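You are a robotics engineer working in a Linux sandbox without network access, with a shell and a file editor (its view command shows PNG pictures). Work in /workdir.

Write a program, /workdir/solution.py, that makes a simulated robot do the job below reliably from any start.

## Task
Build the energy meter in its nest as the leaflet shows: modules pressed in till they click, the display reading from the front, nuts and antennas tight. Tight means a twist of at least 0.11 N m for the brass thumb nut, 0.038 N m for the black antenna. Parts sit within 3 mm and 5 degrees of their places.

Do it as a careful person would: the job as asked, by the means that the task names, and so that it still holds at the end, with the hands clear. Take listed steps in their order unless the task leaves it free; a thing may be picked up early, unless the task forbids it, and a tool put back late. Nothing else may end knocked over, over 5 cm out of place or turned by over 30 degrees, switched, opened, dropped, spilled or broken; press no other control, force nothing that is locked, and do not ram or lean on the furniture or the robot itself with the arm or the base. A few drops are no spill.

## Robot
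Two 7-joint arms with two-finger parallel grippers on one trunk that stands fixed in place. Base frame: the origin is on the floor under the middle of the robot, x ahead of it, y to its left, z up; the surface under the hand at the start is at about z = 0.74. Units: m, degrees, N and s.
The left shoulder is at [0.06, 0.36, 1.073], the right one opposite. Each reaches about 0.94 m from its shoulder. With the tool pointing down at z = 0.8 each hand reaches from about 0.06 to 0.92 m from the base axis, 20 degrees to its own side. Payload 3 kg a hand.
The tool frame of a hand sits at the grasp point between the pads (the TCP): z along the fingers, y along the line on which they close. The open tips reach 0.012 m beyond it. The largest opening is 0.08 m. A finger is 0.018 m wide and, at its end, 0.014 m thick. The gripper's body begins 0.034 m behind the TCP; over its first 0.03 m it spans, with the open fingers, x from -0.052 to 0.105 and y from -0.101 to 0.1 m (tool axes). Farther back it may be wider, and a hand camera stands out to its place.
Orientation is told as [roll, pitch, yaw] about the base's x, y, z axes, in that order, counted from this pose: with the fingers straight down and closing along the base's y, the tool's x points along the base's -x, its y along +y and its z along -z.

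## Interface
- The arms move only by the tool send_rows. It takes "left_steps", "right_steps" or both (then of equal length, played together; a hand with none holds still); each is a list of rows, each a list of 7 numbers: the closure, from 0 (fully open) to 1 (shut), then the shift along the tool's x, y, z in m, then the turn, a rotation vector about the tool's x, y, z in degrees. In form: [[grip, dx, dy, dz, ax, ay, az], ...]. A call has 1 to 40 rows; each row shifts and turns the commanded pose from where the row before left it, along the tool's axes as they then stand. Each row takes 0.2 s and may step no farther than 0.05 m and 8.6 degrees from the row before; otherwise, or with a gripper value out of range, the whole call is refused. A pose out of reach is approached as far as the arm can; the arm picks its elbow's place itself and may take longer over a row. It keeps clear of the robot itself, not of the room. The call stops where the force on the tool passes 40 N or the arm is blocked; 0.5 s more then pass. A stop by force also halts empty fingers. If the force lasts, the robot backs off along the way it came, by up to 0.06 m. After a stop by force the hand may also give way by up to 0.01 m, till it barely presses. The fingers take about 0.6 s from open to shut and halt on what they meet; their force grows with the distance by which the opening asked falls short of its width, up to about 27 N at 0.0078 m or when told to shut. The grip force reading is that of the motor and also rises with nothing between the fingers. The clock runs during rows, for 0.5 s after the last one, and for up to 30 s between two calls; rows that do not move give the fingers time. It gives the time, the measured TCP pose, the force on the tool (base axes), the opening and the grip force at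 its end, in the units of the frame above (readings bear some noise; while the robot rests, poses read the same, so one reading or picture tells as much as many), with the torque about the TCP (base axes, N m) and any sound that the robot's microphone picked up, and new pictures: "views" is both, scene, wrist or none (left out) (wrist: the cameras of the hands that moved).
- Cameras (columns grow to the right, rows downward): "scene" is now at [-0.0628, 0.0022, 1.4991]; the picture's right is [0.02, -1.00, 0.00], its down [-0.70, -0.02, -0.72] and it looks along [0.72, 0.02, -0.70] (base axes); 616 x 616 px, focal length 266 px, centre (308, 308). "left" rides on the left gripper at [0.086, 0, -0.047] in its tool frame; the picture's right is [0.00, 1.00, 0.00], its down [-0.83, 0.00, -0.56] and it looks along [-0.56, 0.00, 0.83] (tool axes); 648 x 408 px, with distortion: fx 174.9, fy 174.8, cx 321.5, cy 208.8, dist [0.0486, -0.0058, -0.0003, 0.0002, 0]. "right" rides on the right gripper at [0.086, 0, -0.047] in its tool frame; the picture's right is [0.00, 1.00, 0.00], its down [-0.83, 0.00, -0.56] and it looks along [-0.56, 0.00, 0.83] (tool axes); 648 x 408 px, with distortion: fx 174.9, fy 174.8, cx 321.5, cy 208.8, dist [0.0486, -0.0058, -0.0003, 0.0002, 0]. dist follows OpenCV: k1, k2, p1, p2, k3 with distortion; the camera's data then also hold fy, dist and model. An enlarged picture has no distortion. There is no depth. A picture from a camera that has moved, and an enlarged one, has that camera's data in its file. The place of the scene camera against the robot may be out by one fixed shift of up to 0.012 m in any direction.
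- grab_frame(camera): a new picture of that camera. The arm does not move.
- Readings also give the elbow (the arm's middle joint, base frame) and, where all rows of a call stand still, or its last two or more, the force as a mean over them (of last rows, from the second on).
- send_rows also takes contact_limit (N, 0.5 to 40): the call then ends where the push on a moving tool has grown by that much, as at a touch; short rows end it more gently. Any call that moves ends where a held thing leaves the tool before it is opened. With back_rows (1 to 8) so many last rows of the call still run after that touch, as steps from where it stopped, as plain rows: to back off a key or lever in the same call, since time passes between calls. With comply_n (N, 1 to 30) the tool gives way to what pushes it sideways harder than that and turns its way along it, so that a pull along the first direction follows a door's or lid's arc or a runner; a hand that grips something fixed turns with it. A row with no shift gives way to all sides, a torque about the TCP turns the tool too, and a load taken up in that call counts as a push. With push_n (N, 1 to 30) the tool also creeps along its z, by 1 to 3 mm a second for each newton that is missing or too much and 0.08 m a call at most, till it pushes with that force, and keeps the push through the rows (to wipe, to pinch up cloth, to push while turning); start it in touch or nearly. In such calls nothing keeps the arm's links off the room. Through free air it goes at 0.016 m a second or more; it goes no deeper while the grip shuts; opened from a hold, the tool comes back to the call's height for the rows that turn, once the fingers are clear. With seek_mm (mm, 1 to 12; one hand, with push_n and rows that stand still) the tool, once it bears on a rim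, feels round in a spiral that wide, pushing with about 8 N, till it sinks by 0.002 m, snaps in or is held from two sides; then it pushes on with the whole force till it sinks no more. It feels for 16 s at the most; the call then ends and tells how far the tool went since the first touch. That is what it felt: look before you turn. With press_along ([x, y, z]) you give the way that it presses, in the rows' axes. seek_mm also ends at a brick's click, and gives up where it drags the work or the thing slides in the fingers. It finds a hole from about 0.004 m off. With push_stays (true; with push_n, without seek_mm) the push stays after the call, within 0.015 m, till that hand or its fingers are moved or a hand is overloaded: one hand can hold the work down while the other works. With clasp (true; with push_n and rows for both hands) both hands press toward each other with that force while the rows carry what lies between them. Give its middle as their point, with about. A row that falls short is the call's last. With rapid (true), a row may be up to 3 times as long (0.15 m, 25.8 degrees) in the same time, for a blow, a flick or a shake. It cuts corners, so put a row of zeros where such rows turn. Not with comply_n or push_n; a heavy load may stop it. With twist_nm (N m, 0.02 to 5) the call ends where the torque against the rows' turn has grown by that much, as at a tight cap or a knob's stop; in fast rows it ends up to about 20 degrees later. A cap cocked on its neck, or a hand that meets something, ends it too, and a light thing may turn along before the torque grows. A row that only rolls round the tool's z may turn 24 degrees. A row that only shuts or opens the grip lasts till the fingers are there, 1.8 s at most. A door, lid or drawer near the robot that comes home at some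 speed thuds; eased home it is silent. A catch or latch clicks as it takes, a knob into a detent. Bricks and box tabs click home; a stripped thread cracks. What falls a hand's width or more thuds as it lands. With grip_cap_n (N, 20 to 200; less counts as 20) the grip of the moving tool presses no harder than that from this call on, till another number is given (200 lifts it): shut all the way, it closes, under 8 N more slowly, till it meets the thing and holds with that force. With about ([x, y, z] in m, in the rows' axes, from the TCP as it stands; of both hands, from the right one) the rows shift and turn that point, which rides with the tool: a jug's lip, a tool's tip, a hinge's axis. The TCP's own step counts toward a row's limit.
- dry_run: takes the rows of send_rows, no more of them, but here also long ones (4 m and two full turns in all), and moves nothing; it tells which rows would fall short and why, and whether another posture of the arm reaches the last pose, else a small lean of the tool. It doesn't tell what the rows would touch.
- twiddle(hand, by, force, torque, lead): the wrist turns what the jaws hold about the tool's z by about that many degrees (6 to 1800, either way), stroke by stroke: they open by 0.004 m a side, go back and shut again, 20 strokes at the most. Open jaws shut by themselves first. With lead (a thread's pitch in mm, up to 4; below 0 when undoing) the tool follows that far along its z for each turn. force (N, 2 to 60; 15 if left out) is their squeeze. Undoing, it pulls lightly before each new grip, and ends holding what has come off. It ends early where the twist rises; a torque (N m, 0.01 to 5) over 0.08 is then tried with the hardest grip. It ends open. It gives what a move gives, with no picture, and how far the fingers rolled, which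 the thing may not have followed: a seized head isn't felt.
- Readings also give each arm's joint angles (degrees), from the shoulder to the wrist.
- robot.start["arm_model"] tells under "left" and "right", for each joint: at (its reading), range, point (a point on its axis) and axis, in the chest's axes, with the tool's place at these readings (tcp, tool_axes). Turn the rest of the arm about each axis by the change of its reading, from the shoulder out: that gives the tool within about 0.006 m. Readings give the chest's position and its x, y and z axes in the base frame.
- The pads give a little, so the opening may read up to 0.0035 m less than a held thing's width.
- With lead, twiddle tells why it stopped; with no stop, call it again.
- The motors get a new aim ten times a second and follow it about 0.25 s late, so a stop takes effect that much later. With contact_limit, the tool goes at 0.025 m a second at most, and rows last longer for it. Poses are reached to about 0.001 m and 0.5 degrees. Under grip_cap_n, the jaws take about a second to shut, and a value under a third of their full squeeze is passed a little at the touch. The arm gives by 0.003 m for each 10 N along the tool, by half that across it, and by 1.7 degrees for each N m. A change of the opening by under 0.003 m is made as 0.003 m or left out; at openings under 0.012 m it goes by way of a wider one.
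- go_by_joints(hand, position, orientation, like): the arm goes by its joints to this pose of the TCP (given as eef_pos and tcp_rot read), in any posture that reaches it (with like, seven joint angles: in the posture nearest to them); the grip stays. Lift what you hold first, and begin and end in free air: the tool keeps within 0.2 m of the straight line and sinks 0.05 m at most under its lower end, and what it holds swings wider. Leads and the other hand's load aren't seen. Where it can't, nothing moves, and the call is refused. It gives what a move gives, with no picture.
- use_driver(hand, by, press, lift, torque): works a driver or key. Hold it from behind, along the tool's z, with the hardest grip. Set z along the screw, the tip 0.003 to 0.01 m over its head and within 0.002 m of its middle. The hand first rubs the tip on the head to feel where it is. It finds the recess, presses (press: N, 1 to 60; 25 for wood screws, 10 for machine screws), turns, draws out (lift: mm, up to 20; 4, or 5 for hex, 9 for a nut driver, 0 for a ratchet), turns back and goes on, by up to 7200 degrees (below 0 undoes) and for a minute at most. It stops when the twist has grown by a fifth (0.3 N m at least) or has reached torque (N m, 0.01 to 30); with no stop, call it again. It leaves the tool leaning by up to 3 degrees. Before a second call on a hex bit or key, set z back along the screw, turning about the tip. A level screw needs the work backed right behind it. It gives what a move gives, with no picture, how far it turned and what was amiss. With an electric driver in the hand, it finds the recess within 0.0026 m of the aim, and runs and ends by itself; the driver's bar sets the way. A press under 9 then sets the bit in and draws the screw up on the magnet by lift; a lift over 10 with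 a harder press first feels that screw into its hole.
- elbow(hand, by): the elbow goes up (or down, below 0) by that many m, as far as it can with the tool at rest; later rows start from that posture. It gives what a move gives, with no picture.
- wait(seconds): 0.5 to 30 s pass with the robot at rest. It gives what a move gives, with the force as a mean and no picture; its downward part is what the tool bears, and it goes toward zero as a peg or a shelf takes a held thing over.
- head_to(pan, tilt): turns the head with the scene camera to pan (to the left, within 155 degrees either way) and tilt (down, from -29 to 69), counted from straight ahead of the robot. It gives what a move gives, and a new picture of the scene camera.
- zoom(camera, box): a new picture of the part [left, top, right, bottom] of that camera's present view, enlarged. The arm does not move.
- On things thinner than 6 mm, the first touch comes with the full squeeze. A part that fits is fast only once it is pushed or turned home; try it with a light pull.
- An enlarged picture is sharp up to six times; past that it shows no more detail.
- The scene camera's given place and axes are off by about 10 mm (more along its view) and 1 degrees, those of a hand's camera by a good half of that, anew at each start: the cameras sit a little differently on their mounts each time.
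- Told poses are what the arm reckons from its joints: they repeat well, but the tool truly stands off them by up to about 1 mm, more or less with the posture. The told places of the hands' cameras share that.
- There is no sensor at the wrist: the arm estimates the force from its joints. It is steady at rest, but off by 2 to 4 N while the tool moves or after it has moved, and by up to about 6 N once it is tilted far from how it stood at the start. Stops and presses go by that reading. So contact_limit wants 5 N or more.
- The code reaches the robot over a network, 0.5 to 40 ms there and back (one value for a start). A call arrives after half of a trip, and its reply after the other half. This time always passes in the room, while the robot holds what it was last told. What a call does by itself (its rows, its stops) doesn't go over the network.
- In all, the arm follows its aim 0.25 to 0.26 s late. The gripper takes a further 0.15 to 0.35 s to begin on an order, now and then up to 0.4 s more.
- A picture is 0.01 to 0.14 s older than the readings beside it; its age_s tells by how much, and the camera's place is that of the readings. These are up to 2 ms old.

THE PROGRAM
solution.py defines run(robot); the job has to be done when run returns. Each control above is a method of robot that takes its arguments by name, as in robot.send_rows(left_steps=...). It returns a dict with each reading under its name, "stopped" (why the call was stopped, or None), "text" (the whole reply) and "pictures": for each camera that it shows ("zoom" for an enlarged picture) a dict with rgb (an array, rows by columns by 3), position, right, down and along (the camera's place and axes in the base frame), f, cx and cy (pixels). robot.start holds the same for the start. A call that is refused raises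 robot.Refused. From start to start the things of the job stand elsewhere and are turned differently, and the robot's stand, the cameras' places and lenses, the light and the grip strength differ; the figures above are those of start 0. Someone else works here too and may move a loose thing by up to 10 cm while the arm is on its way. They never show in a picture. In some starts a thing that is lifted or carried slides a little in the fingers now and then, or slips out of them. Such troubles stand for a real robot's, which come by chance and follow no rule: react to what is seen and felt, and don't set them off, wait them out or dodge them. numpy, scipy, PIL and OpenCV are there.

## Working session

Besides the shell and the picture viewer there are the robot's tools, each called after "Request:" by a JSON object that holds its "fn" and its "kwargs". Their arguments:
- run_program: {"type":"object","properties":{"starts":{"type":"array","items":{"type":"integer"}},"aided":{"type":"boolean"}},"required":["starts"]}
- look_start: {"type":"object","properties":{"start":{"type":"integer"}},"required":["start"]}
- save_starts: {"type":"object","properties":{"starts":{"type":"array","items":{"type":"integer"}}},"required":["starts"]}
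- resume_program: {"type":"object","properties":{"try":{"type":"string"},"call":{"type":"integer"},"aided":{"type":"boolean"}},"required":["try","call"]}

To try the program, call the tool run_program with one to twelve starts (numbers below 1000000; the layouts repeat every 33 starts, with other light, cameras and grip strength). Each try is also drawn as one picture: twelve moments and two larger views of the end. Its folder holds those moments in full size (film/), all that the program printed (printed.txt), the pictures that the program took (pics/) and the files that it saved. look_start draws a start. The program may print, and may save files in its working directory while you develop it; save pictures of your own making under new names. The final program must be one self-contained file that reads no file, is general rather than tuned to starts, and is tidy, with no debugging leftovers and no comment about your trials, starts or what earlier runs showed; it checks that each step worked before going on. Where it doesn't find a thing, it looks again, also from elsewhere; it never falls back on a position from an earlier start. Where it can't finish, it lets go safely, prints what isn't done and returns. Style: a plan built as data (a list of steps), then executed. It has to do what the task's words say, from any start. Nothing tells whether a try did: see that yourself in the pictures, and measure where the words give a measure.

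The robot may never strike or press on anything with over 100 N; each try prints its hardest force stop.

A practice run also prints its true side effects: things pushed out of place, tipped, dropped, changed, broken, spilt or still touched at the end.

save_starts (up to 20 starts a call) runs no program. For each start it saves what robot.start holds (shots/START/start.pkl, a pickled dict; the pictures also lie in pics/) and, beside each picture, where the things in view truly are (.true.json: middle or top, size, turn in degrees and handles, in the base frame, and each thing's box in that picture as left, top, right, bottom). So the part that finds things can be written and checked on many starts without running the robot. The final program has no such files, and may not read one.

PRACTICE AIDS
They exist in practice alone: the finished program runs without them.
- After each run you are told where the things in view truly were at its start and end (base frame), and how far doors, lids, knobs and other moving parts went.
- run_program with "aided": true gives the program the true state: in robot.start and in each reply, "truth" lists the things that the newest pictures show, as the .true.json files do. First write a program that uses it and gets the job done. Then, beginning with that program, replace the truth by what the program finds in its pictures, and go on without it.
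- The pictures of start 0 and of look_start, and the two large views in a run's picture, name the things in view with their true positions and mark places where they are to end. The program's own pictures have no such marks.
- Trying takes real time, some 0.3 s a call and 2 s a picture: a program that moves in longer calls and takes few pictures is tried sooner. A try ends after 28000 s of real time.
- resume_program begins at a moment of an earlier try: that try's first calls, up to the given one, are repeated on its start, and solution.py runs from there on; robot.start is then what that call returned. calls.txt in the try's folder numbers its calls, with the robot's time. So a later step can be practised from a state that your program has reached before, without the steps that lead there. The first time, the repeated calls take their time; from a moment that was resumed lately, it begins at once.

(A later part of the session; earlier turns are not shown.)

```bash
cd /workdir/dev; cat src/10_* src/15_* src/20_* src/30_*
```

```text
import itertools
from dataclasses import dataclass, field, replace
from functools import cache, cached_property

import cv2
import numpy as np
from scipy import ndimage
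from scipy.optimize import least_squares
from scipy.spatial.transform import Rotation


class Trouble(Exception):
    """A step did not go as planned; it may be tried again."""


class Failure(Exception):
    """A step went wrong in a way that trying again would not mend."""


# ---------------------------------------------------------------- frames

def shift(x=0.0, y=0.0, z=0.0):
    pose = np.eye(4)
    pose[:3, 3] = x, y, z
    return pose


def spin(vector):
    """The turn about a rotation vector given in degrees."""
    pose = np.eye(4)
    pose[:3, :3] = cv2.Rodrigues(np.radians(np.asarray(vector, float)))[0]
    return pose


def turn(axis, degrees):
    return spin(np.eye(3)["xyz".index(axis)] * degrees)


def inv(pose):
    out = np.eye(4)
    out[:3, :3] = pose[:3, :3].T
    out[:3, 3] = -pose[:3, :3].T @ pose[:3, 3]
    return out


def apply(pose, points):
    return np.asarray(points, float) @ pose[:3, :3].T + pose[:3, 3]


def spots(x, y, z):
    """The points with all combinations of these coordinates."""
    return np.array(list(itertools.product(*(np.atleast_1d(v) for v in (x, y, z)))), float)


def raised(pose, height):
    return shift(0, 0, height) @ pose


def unit(vector):
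    return vector / (np.linalg.norm(vector, axis=-1, keepdims=True) + 1e-12)


def wrap(degrees, period=360.0):
    return (degrees + period / 2) % period - period / 2


def rotvec(pose):
    return np.degrees(Rotation.from_matrix(pose[:3, :3]).as_rotvec())


def apart(a, b):
    """Distance and angle between two poses."""
    return np.linalg.norm(a[:3, 3] - b[:3, 3]), np.linalg.norm(rotvec(inv(a) @ b))


def angle(u, v):
    return np.degrees(np.arccos(np.clip(unit(np.asarray(u, float)) @ unit(np.asarray(v, float)), -1, 1)))


def heading(pose):
    return np.degrees(np.arctan2(pose[1, 0], pose[0, 0]))


def nudged(pose, x, axes=np.eye(4)):
    """The pose shifted by x[:3] and turned about its origin by x[3:], both along the given axes."""
    out = spin(axes[:3, :3] @ x[3:6]) @ pose
    out[:3, 3] = pose[:3, 3] + axes[:3, :3] @ x[:3]
    return out


UP = np.array([0.0, 0.0, 1.0])
DOWN = np.diag([-1.0, 1.0, -1.0, 1.0])


def tool_pose(at, yaw=0.0, pitch=0.0, roll=0.0):
    """A pose of the tool; a positive pitch lifts its camera side."""
    return shift(*at) @ turn("z", yaw) @ DOWN @ turn("y", pitch) @ turn("x", roll)


def tool_angles(pose):
    """Yaw, pitch and roll as tool_pose takes them."""
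    yaw, pitch, roll = Rotation.from_matrix(DOWN[:3, :3] @ pose[:3, :3]).as_euler("ZYX", degrees=True)
    return np.array([-yaw, pitch, roll])


# ---------------------------------------------------------------- solids
# A box is a 4 x 4 matrix that maps the cube from -1 to 1 onto it; a solid is an array of boxes.

FAR = 30.0


def box(x, y, z):
    """A box from its three ranges; a single number stands for as much to either side."""
    low, high = np.array([r if np.ndim(r) else (-r, r) for r in (x, y, z)], float).T
    return shift(*(low + high) / 2) @ np.diag([*(high - low) / 2, 1])


def corners(solid):
    cube = np.array(list(itertools.product((-1, 1), (-1, 1), (-1, 1), (1,))))
    return (np.reshape(solid, (-1, 4, 4)) @ cube.T).transpose(0, 2, 1).reshape(-1, 4)[:, :3]


def clearance(solids, obstacles):
    """For each of the solids, how far it stays from the obstacles at least; zero or less where they meet."""
    if len(solids) > 1000:
        return np.concatenate([clearance(some, obstacles) for some in np.array_split(solids, 2)])
    reach, extent = np.abs(solids[..., :3, :3]).sum(-1), np.abs(obstacles[:, :3, :3]).sum(-1)
    low, high = (solids[..., :3, 3] - reach).min((0, 1), initial=np.inf), (solids[..., :3, 3] + reach).max((0, 1), initial=-np.inf)
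    near = np.all((obstacles[:, :3, 3] + extent > low - FAR) & (obstacles[:, :3, 3] - extent < high + FAR), axis=1)
    obstacles, extent = obstacles[near], extent[near]
    loose = (np.abs(solids[:, :, None, :3, 3] - obstacles[:, :3, 3]) - reach[:, :, None] - extent).max(-1)
    i, j, k = np.nonzero(loose < FAR)
    a, b = solids[i, j, :3], obstacles[k, :3]
    u, v = unit(a[..., :3].transpose(0, 2, 1)), unit(b[..., :3].transpose(0, 2, 1))
    axes = np.concatenate([u, v, unit(np.cross(u[:, :, None], v[:, None]).reshape(-1, 9, 3))], 1)
    gaps = np.abs(axes @ (a - b)[..., 3:])[..., 0] - np.abs(axes @ a[..., :3]).sum(-1) - np.abs(axes @ b[..., :3]).sum(-1)
    out = np.full(len(solids), FAR)
    np.minimum.at(out, i, gaps.max(1, initial=-FAR))
    return out


def free_room(places, obstacles):
    """How much room there is round each of some places on the table, up to five times FAR."""
    return sum(np.maximum(clearance(np.array([[shift(*place) @ box(half, half, (2, 40))] for place in places]), obstacles), 0)
               for half in FAR * np.arange(5) + 0.1)


def hidden(points, eye, solid):
    """Which of the points the solid hides from the eye."""
    into = np.linalg.inv(solid)[:, :3]
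    start = (into @ np.r_[eye, 1])[:, :, None]
    way = into[..., :3] @ (points - eye).T + 1e-9
    a, b = (-1 - start) / way, (1 - start) / way
    enter, leave = np.minimum(a, b).max(1), np.maximum(a, b).min(1)
    return ((enter < leave) & (enter < 1 - 1 / np.linalg.norm(points - eye, axis=1)) & (leave > 0)).any(0)


# ---------------------------------------------------------------- edges of shapes
# Edges are arrays of samples; each row holds a point and the edge's direction there.

def line(a, b, count=10, margin=0.1):
    a, b = np.asarray(a, float), np.asarray(b, float)
    out = np.empty((count, 6))
    out[:, :3] = a + (b - a) * (margin + (1 - 2 * margin) * np.arange(count)[:, None] / (count - 1))
    out[:, 3:] = unit(b - a)
    return out


def arc(centre, radius, count=16, middle=0.0, half=np.pi):
    a = middle + half * ((np.arange(count) + 0.5) * 2 / count - 1)
    cos, sin, zero = np.cos(a), np.sin(a), 0 * a
    return np.array([radius * cos, radius * sin, zero, -sin, cos, zero]).T + [*centre, 0, 0, 0]


def rim(centre, radius, eye, near, count=10, half=1.3):
    """The part of a level circle that lies toward the eye, or away from it."""
    toward = np.arctan2(eye[1] - centre[1], eye[0] - centre[0])
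    return arc(centre, radius, count, toward + (0 if near else np.pi), half)


def flanks(centre, radius, low, high, eye, count=8):
    """The two outlines of an upright cylinder."""
    toward = np.arctan2(eye[1] - centre[1], eye[0] - centre[0])
    distance = np.hypot(eye[0] - centre[0], eye[1] - centre[1])
    if distance < 2 * radius:
        return np.empty((0, 6))
    feet = [(centre[0] + radius * np.cos(a), centre[1] + radius * np.sin(a))
            for a in toward + np.arccos(radius / distance) * np.array([-1, 1])]
    return np.vstack([line((*foot, low), (*foot, high), count) for foot in feet])


def oblong(centre, half_x, half_y, count=10, margin=0.12):
    ends = np.asarray(centre, float) + np.array([[-1, -1, 0], [1, -1, 0], [1, 1, 0], [-1, 1, 0]]) * [half_x, half_y, 0]
    return np.vstack([line(ends[i - 1], ends[i], count, margin) for i in range(4)])


def walls(centre, half, low, high, eye, inside=False, count=8):
    """The outline of four upright walls, seen from outside them or through their opening."""
    out = []
    for axis, side in itertools.product((0, 1), (-1, 1)):
        facing = side * (eye[axis] - centre[axis]) > half[axis]
        middle = np.array([*centre, high if facing == inside else low], float)
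        middle[axis] += side * half[axis]
        along = np.eye(3)[1 - axis] * half[1 - axis]
        out.append(line(middle - along, middle + along, count, 0.22))
    return np.vstack(out)


def block(centre, half, eye, rounding=0.5, count=8):
    """The outline of a block with rounded edges, and more sparsely the edges within that outline."""
    out, eye, half = [np.empty((0, 6))], eye - centre, np.asarray(half, float)
    for k, s, t in itertools.product(range(3), (-1, 1), (-1, 1)):
        i, j = (k + 1) % 3, (k + 2) % 3
        u, v = s * eye[i] - half[i], t * eye[j] - half[j]
        if max(u, v) > 0:
            inner = min(u, v) > 0
            outward = unit(np.array([1.0, 1.0]) if inner else np.abs([v, u]))
            ends = np.zeros((2, 3))
            ends[:, [i, j]] = (half[[i, j]] - rounding * (1 - outward)) * [s, t]
            ends[:, k] = -half[k], half[k]
            out.append(line(*(ends + centre), count // 2 if inner else count, 0.16))
    return np.vstack(out)


def bevelled(half, eye, bevel=0.65, rounding=1.2):
    """The edges of a block about the origin whose upright edges are rounded and whose top and bottom are bevelled."""
    half, out = np.asarray(half, float), []
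    for i, side, end in itertools.product((0, 1), (-1, 1), (-1, 1)):
        u, v = side * eye[i] - half[i], end * eye[2] - half[2]
        for (across, up), facing in (((bevel, 0), v), ((0, bevel), u)):
            if max(facing, u + v) > 0:
                middle = np.eye(3)[i] * side * (half[i] - across) + UP * end * (half[2] - up)
                along = np.eye(3)[1 - i] * half[1 - i]
                out.append(line(middle - along, middle + along, 4 if min(facing, u + v) > 0 else 8, 0.2))
    for signs in spots((-1, 1), (-1, 1), 0):
        u, v, _ = signs * eye - half
        if u * v < 0:
            foot = signs * (half - rounding * (1 - unit(np.abs([v, u, 0]))))
            out.append(line(foot - UP * half[2], foot + UP * half[2], 8, 0.16))
    return np.vstack(out)


def tube(radius, bore, half, eye, rounding=0.3):
    """The edges of an upright tube about the origin."""
    out = [flanks((0, 0), radius, -half, half, eye)]
    for side in (-1, 1):
        end = (0, 0, side * (half - rounding / 2))
        if side * eye[2] > half + 0.2 * np.hypot(*eye[:2]):
            out += [arc(end, radius - rounding / 2, 20), arc((0, 0, side * half), bore, 14)]
        elif np.hypot(*eye[:2]) > 2 * radius:
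            out.append(rim(end, radius - rounding / 2, eye, near=True))
    return np.vstack(out)


def placed(pose, edges):
    return np.hstack([apply(pose, edges[:, :3]), edges[:, 3:] @ pose[:3, :3].T])


# ---------------------------------------------------------------- pictures

DIRECTIONS = 8


@dataclass
class View:
    """A picture with its camera's pose, the solid that may hide things in it, and the tool's pose for a hand's camera."""
    rgb: np.ndarray
    pose: np.ndarray
    f: float
    centre: np.ndarray
    screen: np.ndarray = field(default_factory=lambda: np.empty((0, 4, 4)))
    tool: np.ndarray = None

    @property
    def eye(self):
        return self.pose[:3, 3]

    @cached_property
    def tones(self):
        return cv2.GaussianBlur(np.sqrt(self.rgb * 255), (0, 0), 0.8)

    @cached_property
    def edge_maps(self):
        """For each direction, how clearly an edge runs across it at each pixel or right beside it, from 0 to 1."""
        dx, dy = (cv2.Sobel(self.tones, -1, *order, scale=1 / 8) for order in ((1, 0), (0, 1)))
        xx, xy, yy = (dx * dx).sum(2), (dx * dy).sum(2), (dy * dy).sum(2)
        energy = xx + yy + 1e-6
        strength = energy / (energy + 0.02 + 4 * np.median(energy))
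        return np.array([cv2.GaussianBlur(strength * ((np.cos(a) ** 2 * xx + np.sin(2 * a) * xy + np.sin(a) ** 2 * yy) / energy) ** 4,
                                          (0, 0), 0.5) for a in np.arange(DIRECTIONS) * np.pi / DIRECTIONS], np.float32)

    def pixels(self, points):
        q = (np.asarray(points, float) - self.eye) @ self.pose[:3, :3]
        return self.centre + self.f * q[..., :2] / np.maximum(q[..., 2:], 1.0)

    def rays(self, pixels):
        flat = (np.asarray(pixels, float) - self.centre) / self.f
        return np.concatenate([flat, np.ones_like(flat[..., :1])], -1) @ self.pose[:3, :3].T

    def at_height(self, pixels, z):
        rays = self.rays(pixels)
        return self.eye + rays * ((z - self.eye[2]) / np.minimum(rays[..., 2], -1e-3))[..., None]

    def shows(self, points):
        pixels = self.pixels(points)
        inside = np.all((pixels >= 3) & (pixels < np.array(self.rgb.shape[1::-1]) - 4), axis=-1)
        return inside & ~hidden(points, self.eye, self.screen)

    def scale(self, point):
        """Pixels for each millimetre at a point."""
        return self.f / max((point - self.eye) @ self.pose[:3, 2], 20.0)

    def aimed_at(self, point, half, grain):
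        """The picture as a camera in the same place would take it of the point: half mm round it, grain mm to a pixel."""
        along = unit(point - self.eye)
        right = unit(np.cross(self.pose[:3, 1], along))
        pose = self.pose.copy()
        pose[:3, :3] = np.array([right, np.cross(along, right), along]).T
        size = int(half / grain)
        out = View(None, pose, np.linalg.norm(point - self.eye) / grain, np.full(2, float(size)), self.screen, self.tool)
        grid = np.stack(np.meshgrid(*2 * [np.arange(2 * size + 1)]), -1)
        shrink = self.scale(point) * grain
        rgb = cv2.GaussianBlur(self.rgb, (0, 0), 0.4 * shrink) if shrink > 2 else self.rgb
        out.rgb = sample(rgb, self.pixels(self.eye + 100 * out.rays(grid)))
        return out


def sample(image, pixels):
    grid = np.asarray(pixels, np.float32)
    count = grid.size // 2
    rows = np.resize(grid, (count // 256 + 1, 256, 2))
    values = cv2.remap(image, rows, None, cv2.INTER_LINEAR, borderMode=cv2.BORDER_REPLICATE)
    return values.reshape(rows.size // 2, -1)[:count].reshape(grid.shape[:-1] + image.shape[2:])


def edge_normals(view, edges):
    pixels = view.pixels(edges[:, :3])
    along = unit(view.pixels(edges[:, :3] + 0.01 * edges[:, 3:]) - pixels)
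    return pixels, along[:, ::-1] * [1, -1]


def direction_bins(normals):
    return np.rint(np.arctan2(normals[:, 1], normals[:, 0]) * DIRECTIONS / np.pi).astype(int) % DIRECTIONS


def edge_support(view, candidates, blur=3.0):
    """For each set of edges, how strongly the blurred picture's edges run along it."""
    tones = cv2.GaussianBlur(view.tones, (0, 0), blur)
    pixels, normals = edge_normals(view, candidates.reshape(-1, 6))
    slope = np.linalg.norm(sample(tones, pixels + blur * normals) - sample(tones, pixels - blur * normals), axis=1)
    return np.minimum(slope, 3.0).reshape(candidates.shape[:2]).sum(1)


def find_edges(tones, pixels, normals, reach):
    """How far along its normal each sample finds an edge in the picture, and whether it does."""
    steps = np.arange(-np.ceil(reach) - 1, np.ceil(reach) + 1.01, 0.5)
    across = pixels[:, None] + steps[None, :, None] * normals[:, None]
    beside = normals[:, None, ::-1] * [-1.5, 1.5]
    profile = sum(sample(tones, across + k * beside) for k in (-1, 0, 1)) / 3
    slope = np.linalg.norm(profile[:, 2:] - profile[:, :-2], axis=2)
    steps = steps[2:-2]
    peak = (slope[:, 1:-1] >= slope[:, 2:]) & (slope[:, 1:-1] > slope[:, :-2])
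    score = peak * np.minimum(slope[:, 1:-1], 1.0 + 0.3 * slope[:, 1:-1]) * np.exp(-(steps / reach) ** 2)
    best, row = score.argmax(1), np.arange(len(score))
    a, b, c = (slope[row, best + k] for k in range(3))
    return steps[best] + 0.25 * (a - c) / np.minimum(a - 2 * b + c, -1e-6), score.max(1) > 0.1


@dataclass
class Fit:
    """A pose, and the share of its edges that the pictures bear out."""
    pose: np.ndarray
    share: float


def fit_pose(views, edges_in, prior, spread, reaches, axes=np.eye(4), start=None):
    """Fit a thing's pose so that its edges lie on the edges in the pictures.

    edges_in(view, pose) gives the edges in the thing's own frame. spread says how far the pose may be from
    the prior, in mm and degrees along the axes; reaches says how far, in mm, each round looks for the edges.
    """
    spread, pose, frame = np.asarray(spread, float), prior if start is None else start, axes[:3, :3]
    for reach in reaches:
        rows, looked = [], 0
        for view in views:
            edges = placed(pose, edges_in(view, pose))
            window = float(np.clip(reach * view.scale(edges[:, :3].mean(0)), 1.5, 30))
            edges = edges[view.shows(edges[:, :3])]
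            points, (pixels, normals) = edges[:, :3], edge_normals(view, edges)
            offsets, found = find_edges(view.tones, pixels, normals, window)
            push = np.stack([((view.pixels(points + 1e-3 * e) - pixels) * normals).sum(1) / 1e-3 for e in np.eye(3)], 1)
            twist = np.radians(np.cross(points - pose[:3, 3], push))
            rows.append(np.c_[push @ frame, twist @ frame, offsets, np.full(len(points), window)][found])
            looked += len(points)
        slope, miss, window = np.split(np.vstack(rows), [6, 7], axis=1)
        miss, window, step = miss[:, 0], window[:, 0], np.zeros(6)
        off = np.r_[(pose[:3, 3] - prior[:3, 3]) @ frame, rotvec(pose @ inv(prior)) @ frame]
        for narrowing in np.geomspace(0.6, 0.25, 6):
            width = narrowing * window
            weight = 1 / (1 + ((miss - slope @ step) / width) ** 2) ** 2 / np.maximum(1.0, width) ** 2 / 4
            normal = slope.T @ (slope * weight[:, None]) + np.diag(spread ** -2)
            step = np.linalg.solve(normal, slope.T @ (weight * miss) - off / spread ** 2)
        pose = nudged(pose, step, axes)
    return Fit(pose, np.sum(np.abs(miss - slope @ step) < 0.6 * window) / max(looked, 16))


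# ---------------------------------------------------------------- the robot

FULL_GAP = 80.0
TIP, PAD_TOP, PAD_HALF = 12.0, -5.4, 8.7
CAMERA_AXES = np.array([[0, -0.8267, -0.5626], [1, 0, 0], [0, -0.5626, 0.8267]])
CAMERA_AT = np.array([86.0, 0.0, -47.0])

# The hand without its fingers: body, rear box, camera, camera bracket, wrist.
HAND = np.array([box(21, 102, (-56, -33.5)), box(31, 104, (-105, -56)), box((-53, -28), 20, (-110, -45.5)),
                 shift(89, 0, -68) @ turn("y", -32) @ box(12.7, 14, 12.7), box((20, 95), 15, (-105, -72)),
                 box(52, 52, (-260, -100))])

# The finger on the tool's +y side, with y counted from its pad: its solid, and the edges that the hand's camera sees.
FINGER = np.array([box(PAD_HALF, (0, 14.4), (PAD_TOP, TIP)), shift(0, 16, -13) @ turn("x", 30) @ box(10.3, 3.8, 8.5),
                   box(10.5, (16, 26), (-35, -20))])
FINGER_EDGES = np.array([
    [(-8.59, 8.2, -5.52), (-8.54, 0.3, -5.33)], [(-8.5, 8.1, -5.7), (8.5, 8.09, -5.67)],
    [(8.67, 9.5, -5.2), (8.69, 9.55, 9.0)], [(7.19, 9.9, 11.29), (7.08, 1.0, 11.16)],
    [(8.7, 14.49, -5.3), (8.44, 14.48, 8.4)], [(8.72, 15.69, -5.4), (10.08, 24.04, -20.05)],
    [(-9.12, 8.04, -5.64), (-10.33, 16.45, -20.21)],
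])


def fingers(gap):
    return np.concatenate([turn("z", a) @ shift(0, gap / 2, 0) @ FINGER for a in (0, 180)])


def finger_edges(gap):
    return np.vstack([line(*(ends + [0, gap / 2, 0]) * [1, side, 1], 14) for ends in FINGER_EDGES for side in (1, -1)])


def camera_pose(picture):
    """The camera's pose as the robot tells it."""
    pose = shift(*np.asarray(picture["position"]) * 1000)
    u, _, vt = np.linalg.svd(np.array([picture[k] for k in ("right", "down", "along")], float).T)
    pose[:3, :3] = u @ vt
    return pose


class Camera:
    """A camera that takes enlarged pictures, with its mounting error and its colour cast taken out."""

    def __init__(self, robot, name):
        self.robot, self.name = robot, name
        self.lens = robot.start["pictures"][name]
        self.size = np.array(self.lens["rgb"].shape[1::-1])
        self.error = np.eye(4)
        self.gain = np.full(3, 1 / 255, np.float32)

    def frame(self, told, points):
        """The corners of the part of the whole picture that shows the points, from that told pose."""
        q = apply(inv(told @ self.error), points)
        flat = q[:, :2] / np.maximum(q[:, 2:], 5.0)
        k1, k2 = self.lens.get("dist", (0, 0))[:2]
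        r2 = np.minimum((flat ** 2).sum(1, keepdims=True), 5.0)
        pixels = flat * (1 + k1 * r2 + k2 * r2 ** 2) * self.lens["f"] + [self.lens["cx"], self.lens["cy"]]
        return pixels.min(0), pixels.max(0)

    def zoom(self, low, high):
        """The told pose of the camera, and a picture of that part of its view."""
        least = self.size / 13
        half, middle = np.maximum((high - low) / 2, least), np.clip((low + high) / 2, least, self.size - least)
        part = np.r_[np.maximum(middle - half, 0), np.minimum(middle + half, self.size)]
        picture = self.robot.zoom(camera=self.name, box=np.round(part, 1).tolist())["pictures"]["zoom"]
        told = camera_pose(picture)
        centre = np.array([picture["cx"], picture["cy"]]) - 0.5
        return told, View(picture["rgb"].astype(np.float32) * self.gain, told @ self.error, picture["f"], centre)

    def balance(self, view, points, true_colour):
        """Set the colours right by points that mostly show a known colour."""
        self.gain = self.gain * np.float32(true_colour / np.median(sample(view.rgb, view.pixels(points[view.shows(points)])), axis=0))


class Arm:
    """One arm: its motions, its gripper and its camera."""

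    def __init__(self, robot, name):
        self.robot, self.name = robot, name
        self.side = 1 if name == "left" else -1
        chest = np.array(robot.start["chest position"]) * 1000
        self.shoulder = chest + np.array(robot.start["arm_model"][name]["point"][0]) * 1000
        self.park = tool_pose((400, self.side * 455, 1000))
        self.camera = Camera(robot, name)
        self.offsets = []
        self.opening, self.clicked = FULL_GAP, False
        self.read(robot.start)
        self.aim = self.pose.copy()

    def read(self, reply):
        self.reply = reply
        self.pose = shift(*np.array(reply[self.name + "_eef_pos"]) * 1000)
        self.pose[:3, :3] = Rotation.from_euler("xyz", reply[self.name + "_tcp_rot"], degrees=True).as_matrix() @ DOWN[:3, :3]
        self.gap = reply[self.name + "_finger_gap"] * 1000
        self.force = np.array(reply[self.name + "_contact_force"])
        self.clicked |= "snap" in str(reply.get("heard"))
        return reply

    @property
    def parked(self):
        return apart(self.aim, self.park)[0] < 20

    def strain(self, poses):
        """How near each pose of the tool is to the limits of the arm with its elbow up: 0 at ease, over 1 out of reach."""
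        def dot(a, b):
            return (a * b).sum(-1, keepdims=True)

        z = poses[:, :3, 2]
        flange = poses[:, :3, 3] - 207 * z - self.shoulder
        forearm = unit(unit(flange * [1, 1, 0]) - 0.45 * UP)
        for _ in range(5):
            out = unit(forearm - z * dot(forearm, z))
            wrist = flange - 88 * out
            span = np.clip(np.sqrt(dot(wrist, wrist)), 100, 719)
            dip = np.arccos((span ** 2 + 392.8 ** 2 - 326.6 ** 2) / (2 * span * 392.8)) + np.radians(12.1)
            across = unit(np.cross(UP, wrist))
            forearm = unit(wrist) * np.cos(dip) + np.cross(across, unit(wrist)) * np.sin(dip)
        bend, twist = np.degrees(np.arccos(np.clip([dot(forearm, z), dot(np.cross(out, z), across)], -1, 1)))
        roll = self.side * np.degrees(np.arctan2(dot(out, poses[:, :3, 1]), -dot(out, poses[:, :3, 0])))
        crowding = np.linalg.norm(poses[:, :2, 3] - self.park[:2, 3] * [1, -1], axis=1, keepdims=True)
        limits = [(400 - crowding) / 150, (span - 670) / 38, (360 - span) / 90, (32 - bend) / 20, (twist - 70) / 45,
                  (45 - np.abs(wrap(roll + 135))) / 22]
        return np.maximum(np.max(limits, axis=0)[:, 0], 0)

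    def unwound(self, pose):
        """The tool's angles, the yaw counted so that turning between two of them keeps within the wrist's range."""
        angles = tool_angles(pose)
        out = pose[:3, 3] - self.shoulder
        middle = np.degrees(np.arctan2(out[1], out[0])) - 45 * self.side
        angles[0] = middle + wrap(angles[0] - middle)
        return angles

    def between(self, a, b, step):
        """Poses from a to b that speed up and slow down, step apart at the most."""
        first, last = (np.r_[pose[:3, 3], self.unwound(pose)] for pose in (a, b))
        rows = max(np.linalg.norm((last - first)[:3]) / step, np.abs(last - first)[3:].sum() / 8.0)
        if rows <= 1:
            return [b]
        index = np.arange(int(np.ceil(rows)) + 2)
        speed = np.minimum((np.minimum(index, index[::-1]) + 0.5) / 2, 1.0)
        return [tool_pose(x[:3], *x[3:]) for x in first + np.outer(np.cumsum(speed) / speed.sum(), last - first)]

    def play(self, poses, **options):
        """Send the poses as rows; the reply tells why they stopped, if they did."""
        closure = float(np.clip(1 - self.opening / FULL_GAP, 0, 1))
        for first in range(0, len(poses), 40):
            rows = []
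            for pose in poses[first:first + 40]:
                step = inv(self.aim) @ pose
                rows.append([closure, *np.round(step[:3, 3] / 1000, 6).tolist(), *np.round(rotvec(step), 4).tolist()])
                self.aim = pose
            self.read(self.robot.send_rows(**{self.name + "_steps": rows}, **options))
            if self.reply["stopped"]:
                break
        distance, turned = apart(self.aim, self.pose)
        if self.reply["stopped"] or "push_n" in options or "comply_n" in options or distance > 4 or turned > 2:
            self.aim = self.pose.copy()
        return self.reply

    def go(self, *goals, step=45.0):
        """Move through free air by way of the goals."""
        for way in (goals, goals[-1:]):
            if self.play([pose for a, b in zip((self.aim, *way), way) for pose in self.between(a, b, step)])["stopped"]:
                raise Trouble(f"the {self.name} arm was stopped: {self.reply['stopped']}")
            distance, turned = apart(self.pose, goals[-1])
            if distance < 4 and turned < 2:
                return
            if distance > 20:
                break
        raise Trouble(f"the {self.name} arm fell short")

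    def straighten(self):
        """Bring the elbow back up; over many moves it wanders aside, toward the wall or into the head's view."""
        def swung():
            return abs(self.reply[self.name + "_joint angles"][2])

        if swung() > 20:
            self.read(self.robot.elbow(hand=self.name, by=0.3))
        if swung() > 45 and self.parked:
            self.read(self.robot.go_by_joints(hand=self.name, position=(self.park[:3, 3] / 1000).tolist(), orientation=[0, 0, 0],
                                              like=[-15 * self.side, -30, 0, 158, 0, 52, -15 * self.side]))
            self.aim = self.park.copy()

    def feel(self, goal, limit, step=4.0):
        """Move slowly till the goal is reached or the push grows by limit newtons; whether something was touched."""
        return bool(self.play(self.between(self.aim, goal, step), contact_limit=limit)["stopped"])

    def push(self, force, **options):
        """Push along the tool with that many newtons, then draw back till the push is gone."""
        self.play([self.aim] * (3 if options else 15), push_n=force, **options)
        for _ in range(3):
            if self.force[2] > 5:
                back = 0.5 * self.force[2]
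                self.play([raised(self.aim, share * back) for share in (0.3, 0.7, 1, 1)])
                self.settle()
        self.aim = self.pose.copy()

    def twist(self, degrees, torque, lead):
        """Turn what is between the fingers, stroke by stroke; how far they rolled, and whether the torque was reached."""
        reply = self.read(self.robot.twiddle(hand=self.name, by=degrees, force=15, torque=torque, lead=lead))
        self.aim, self.opening = self.pose.copy(), self.gap
        return reply.get("fingers rolled", 0), "torque" in str(reply["stopped"])

    def settle(self):
        """Rest a moment, and bring the reckoning of the commanded pose closer to the measured one."""
        self.read(self.robot.wait(seconds=0.5))
        miss = np.r_[self.pose[:3, 3] - self.aim[:3, 3], rotvec(self.pose @ inv(self.aim))]
        self.aim = nudged(self.aim, 0.4 * miss)

    def grip(self, opening, rows=1, **options):
        self.opening = opening
        return self.play([self.aim] * rows, **options)

    def mount(self):
        """The pose of the camera in the tool's frame, as the robot tells it."""
        pose = shift(*(np.mean(self.offsets, axis=0) if self.offsets else CAMERA_AT))
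        pose[:3, :3] = CAMERA_AXES
        return pose

    def look(self, points):
        """An enlarged picture of the points, from where the arm rests."""
        told, view = self.camera.zoom(*self.camera.frame(self.pose @ self.mount(), points))
        self.offsets.append(apply(inv(self.pose), told[:3, 3]))
        view.tool = told @ inv(self.mount())
        view.screen = view.tool @ fingers(self.gap)
        return view

    def calibrate(self):
        """Find how the camera sits on its mount, from the edges of the fingers at two openings."""
        views, edges = [], []
        for opening in (FULL_GAP, 24.0):
            self.grip(opening, rows=5)
            self.settle()
            view = self.look(corners(self.pose @ box(20, opening / 2 + 26, (-25, 19))))
            views.append(View(view.rgb, np.eye(4), view.f, view.centre))
            edges.append(finger_edges((opening + self.gap) / 2))
        edges = {id(view): placed(inv(self.mount()), some) for view, some in zip(views, edges)}
        shifts = np.array(list(itertools.product(np.arange(-15, 15.1, 1.5), repeat=3)))
        support = sum(edge_support(view, edges[id(view)][::3] + np.c_[shifts, 0 * shifts][:, None]) for view in views)
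        fit = fit_pose(views, lambda view, _: edges[id(view)], np.eye(4), [10, 10, 10, 1, 1, 1], (2, 1.5, 1, 0.6, 0.4, 0.3),
                       start=shift(*shifts[support.argmax()]))
        if fit.share < 0.55:
            raise Trouble(f"the {self.name} camera does not see the fingers")
        self.camera.error = inv(fit.pose)
```

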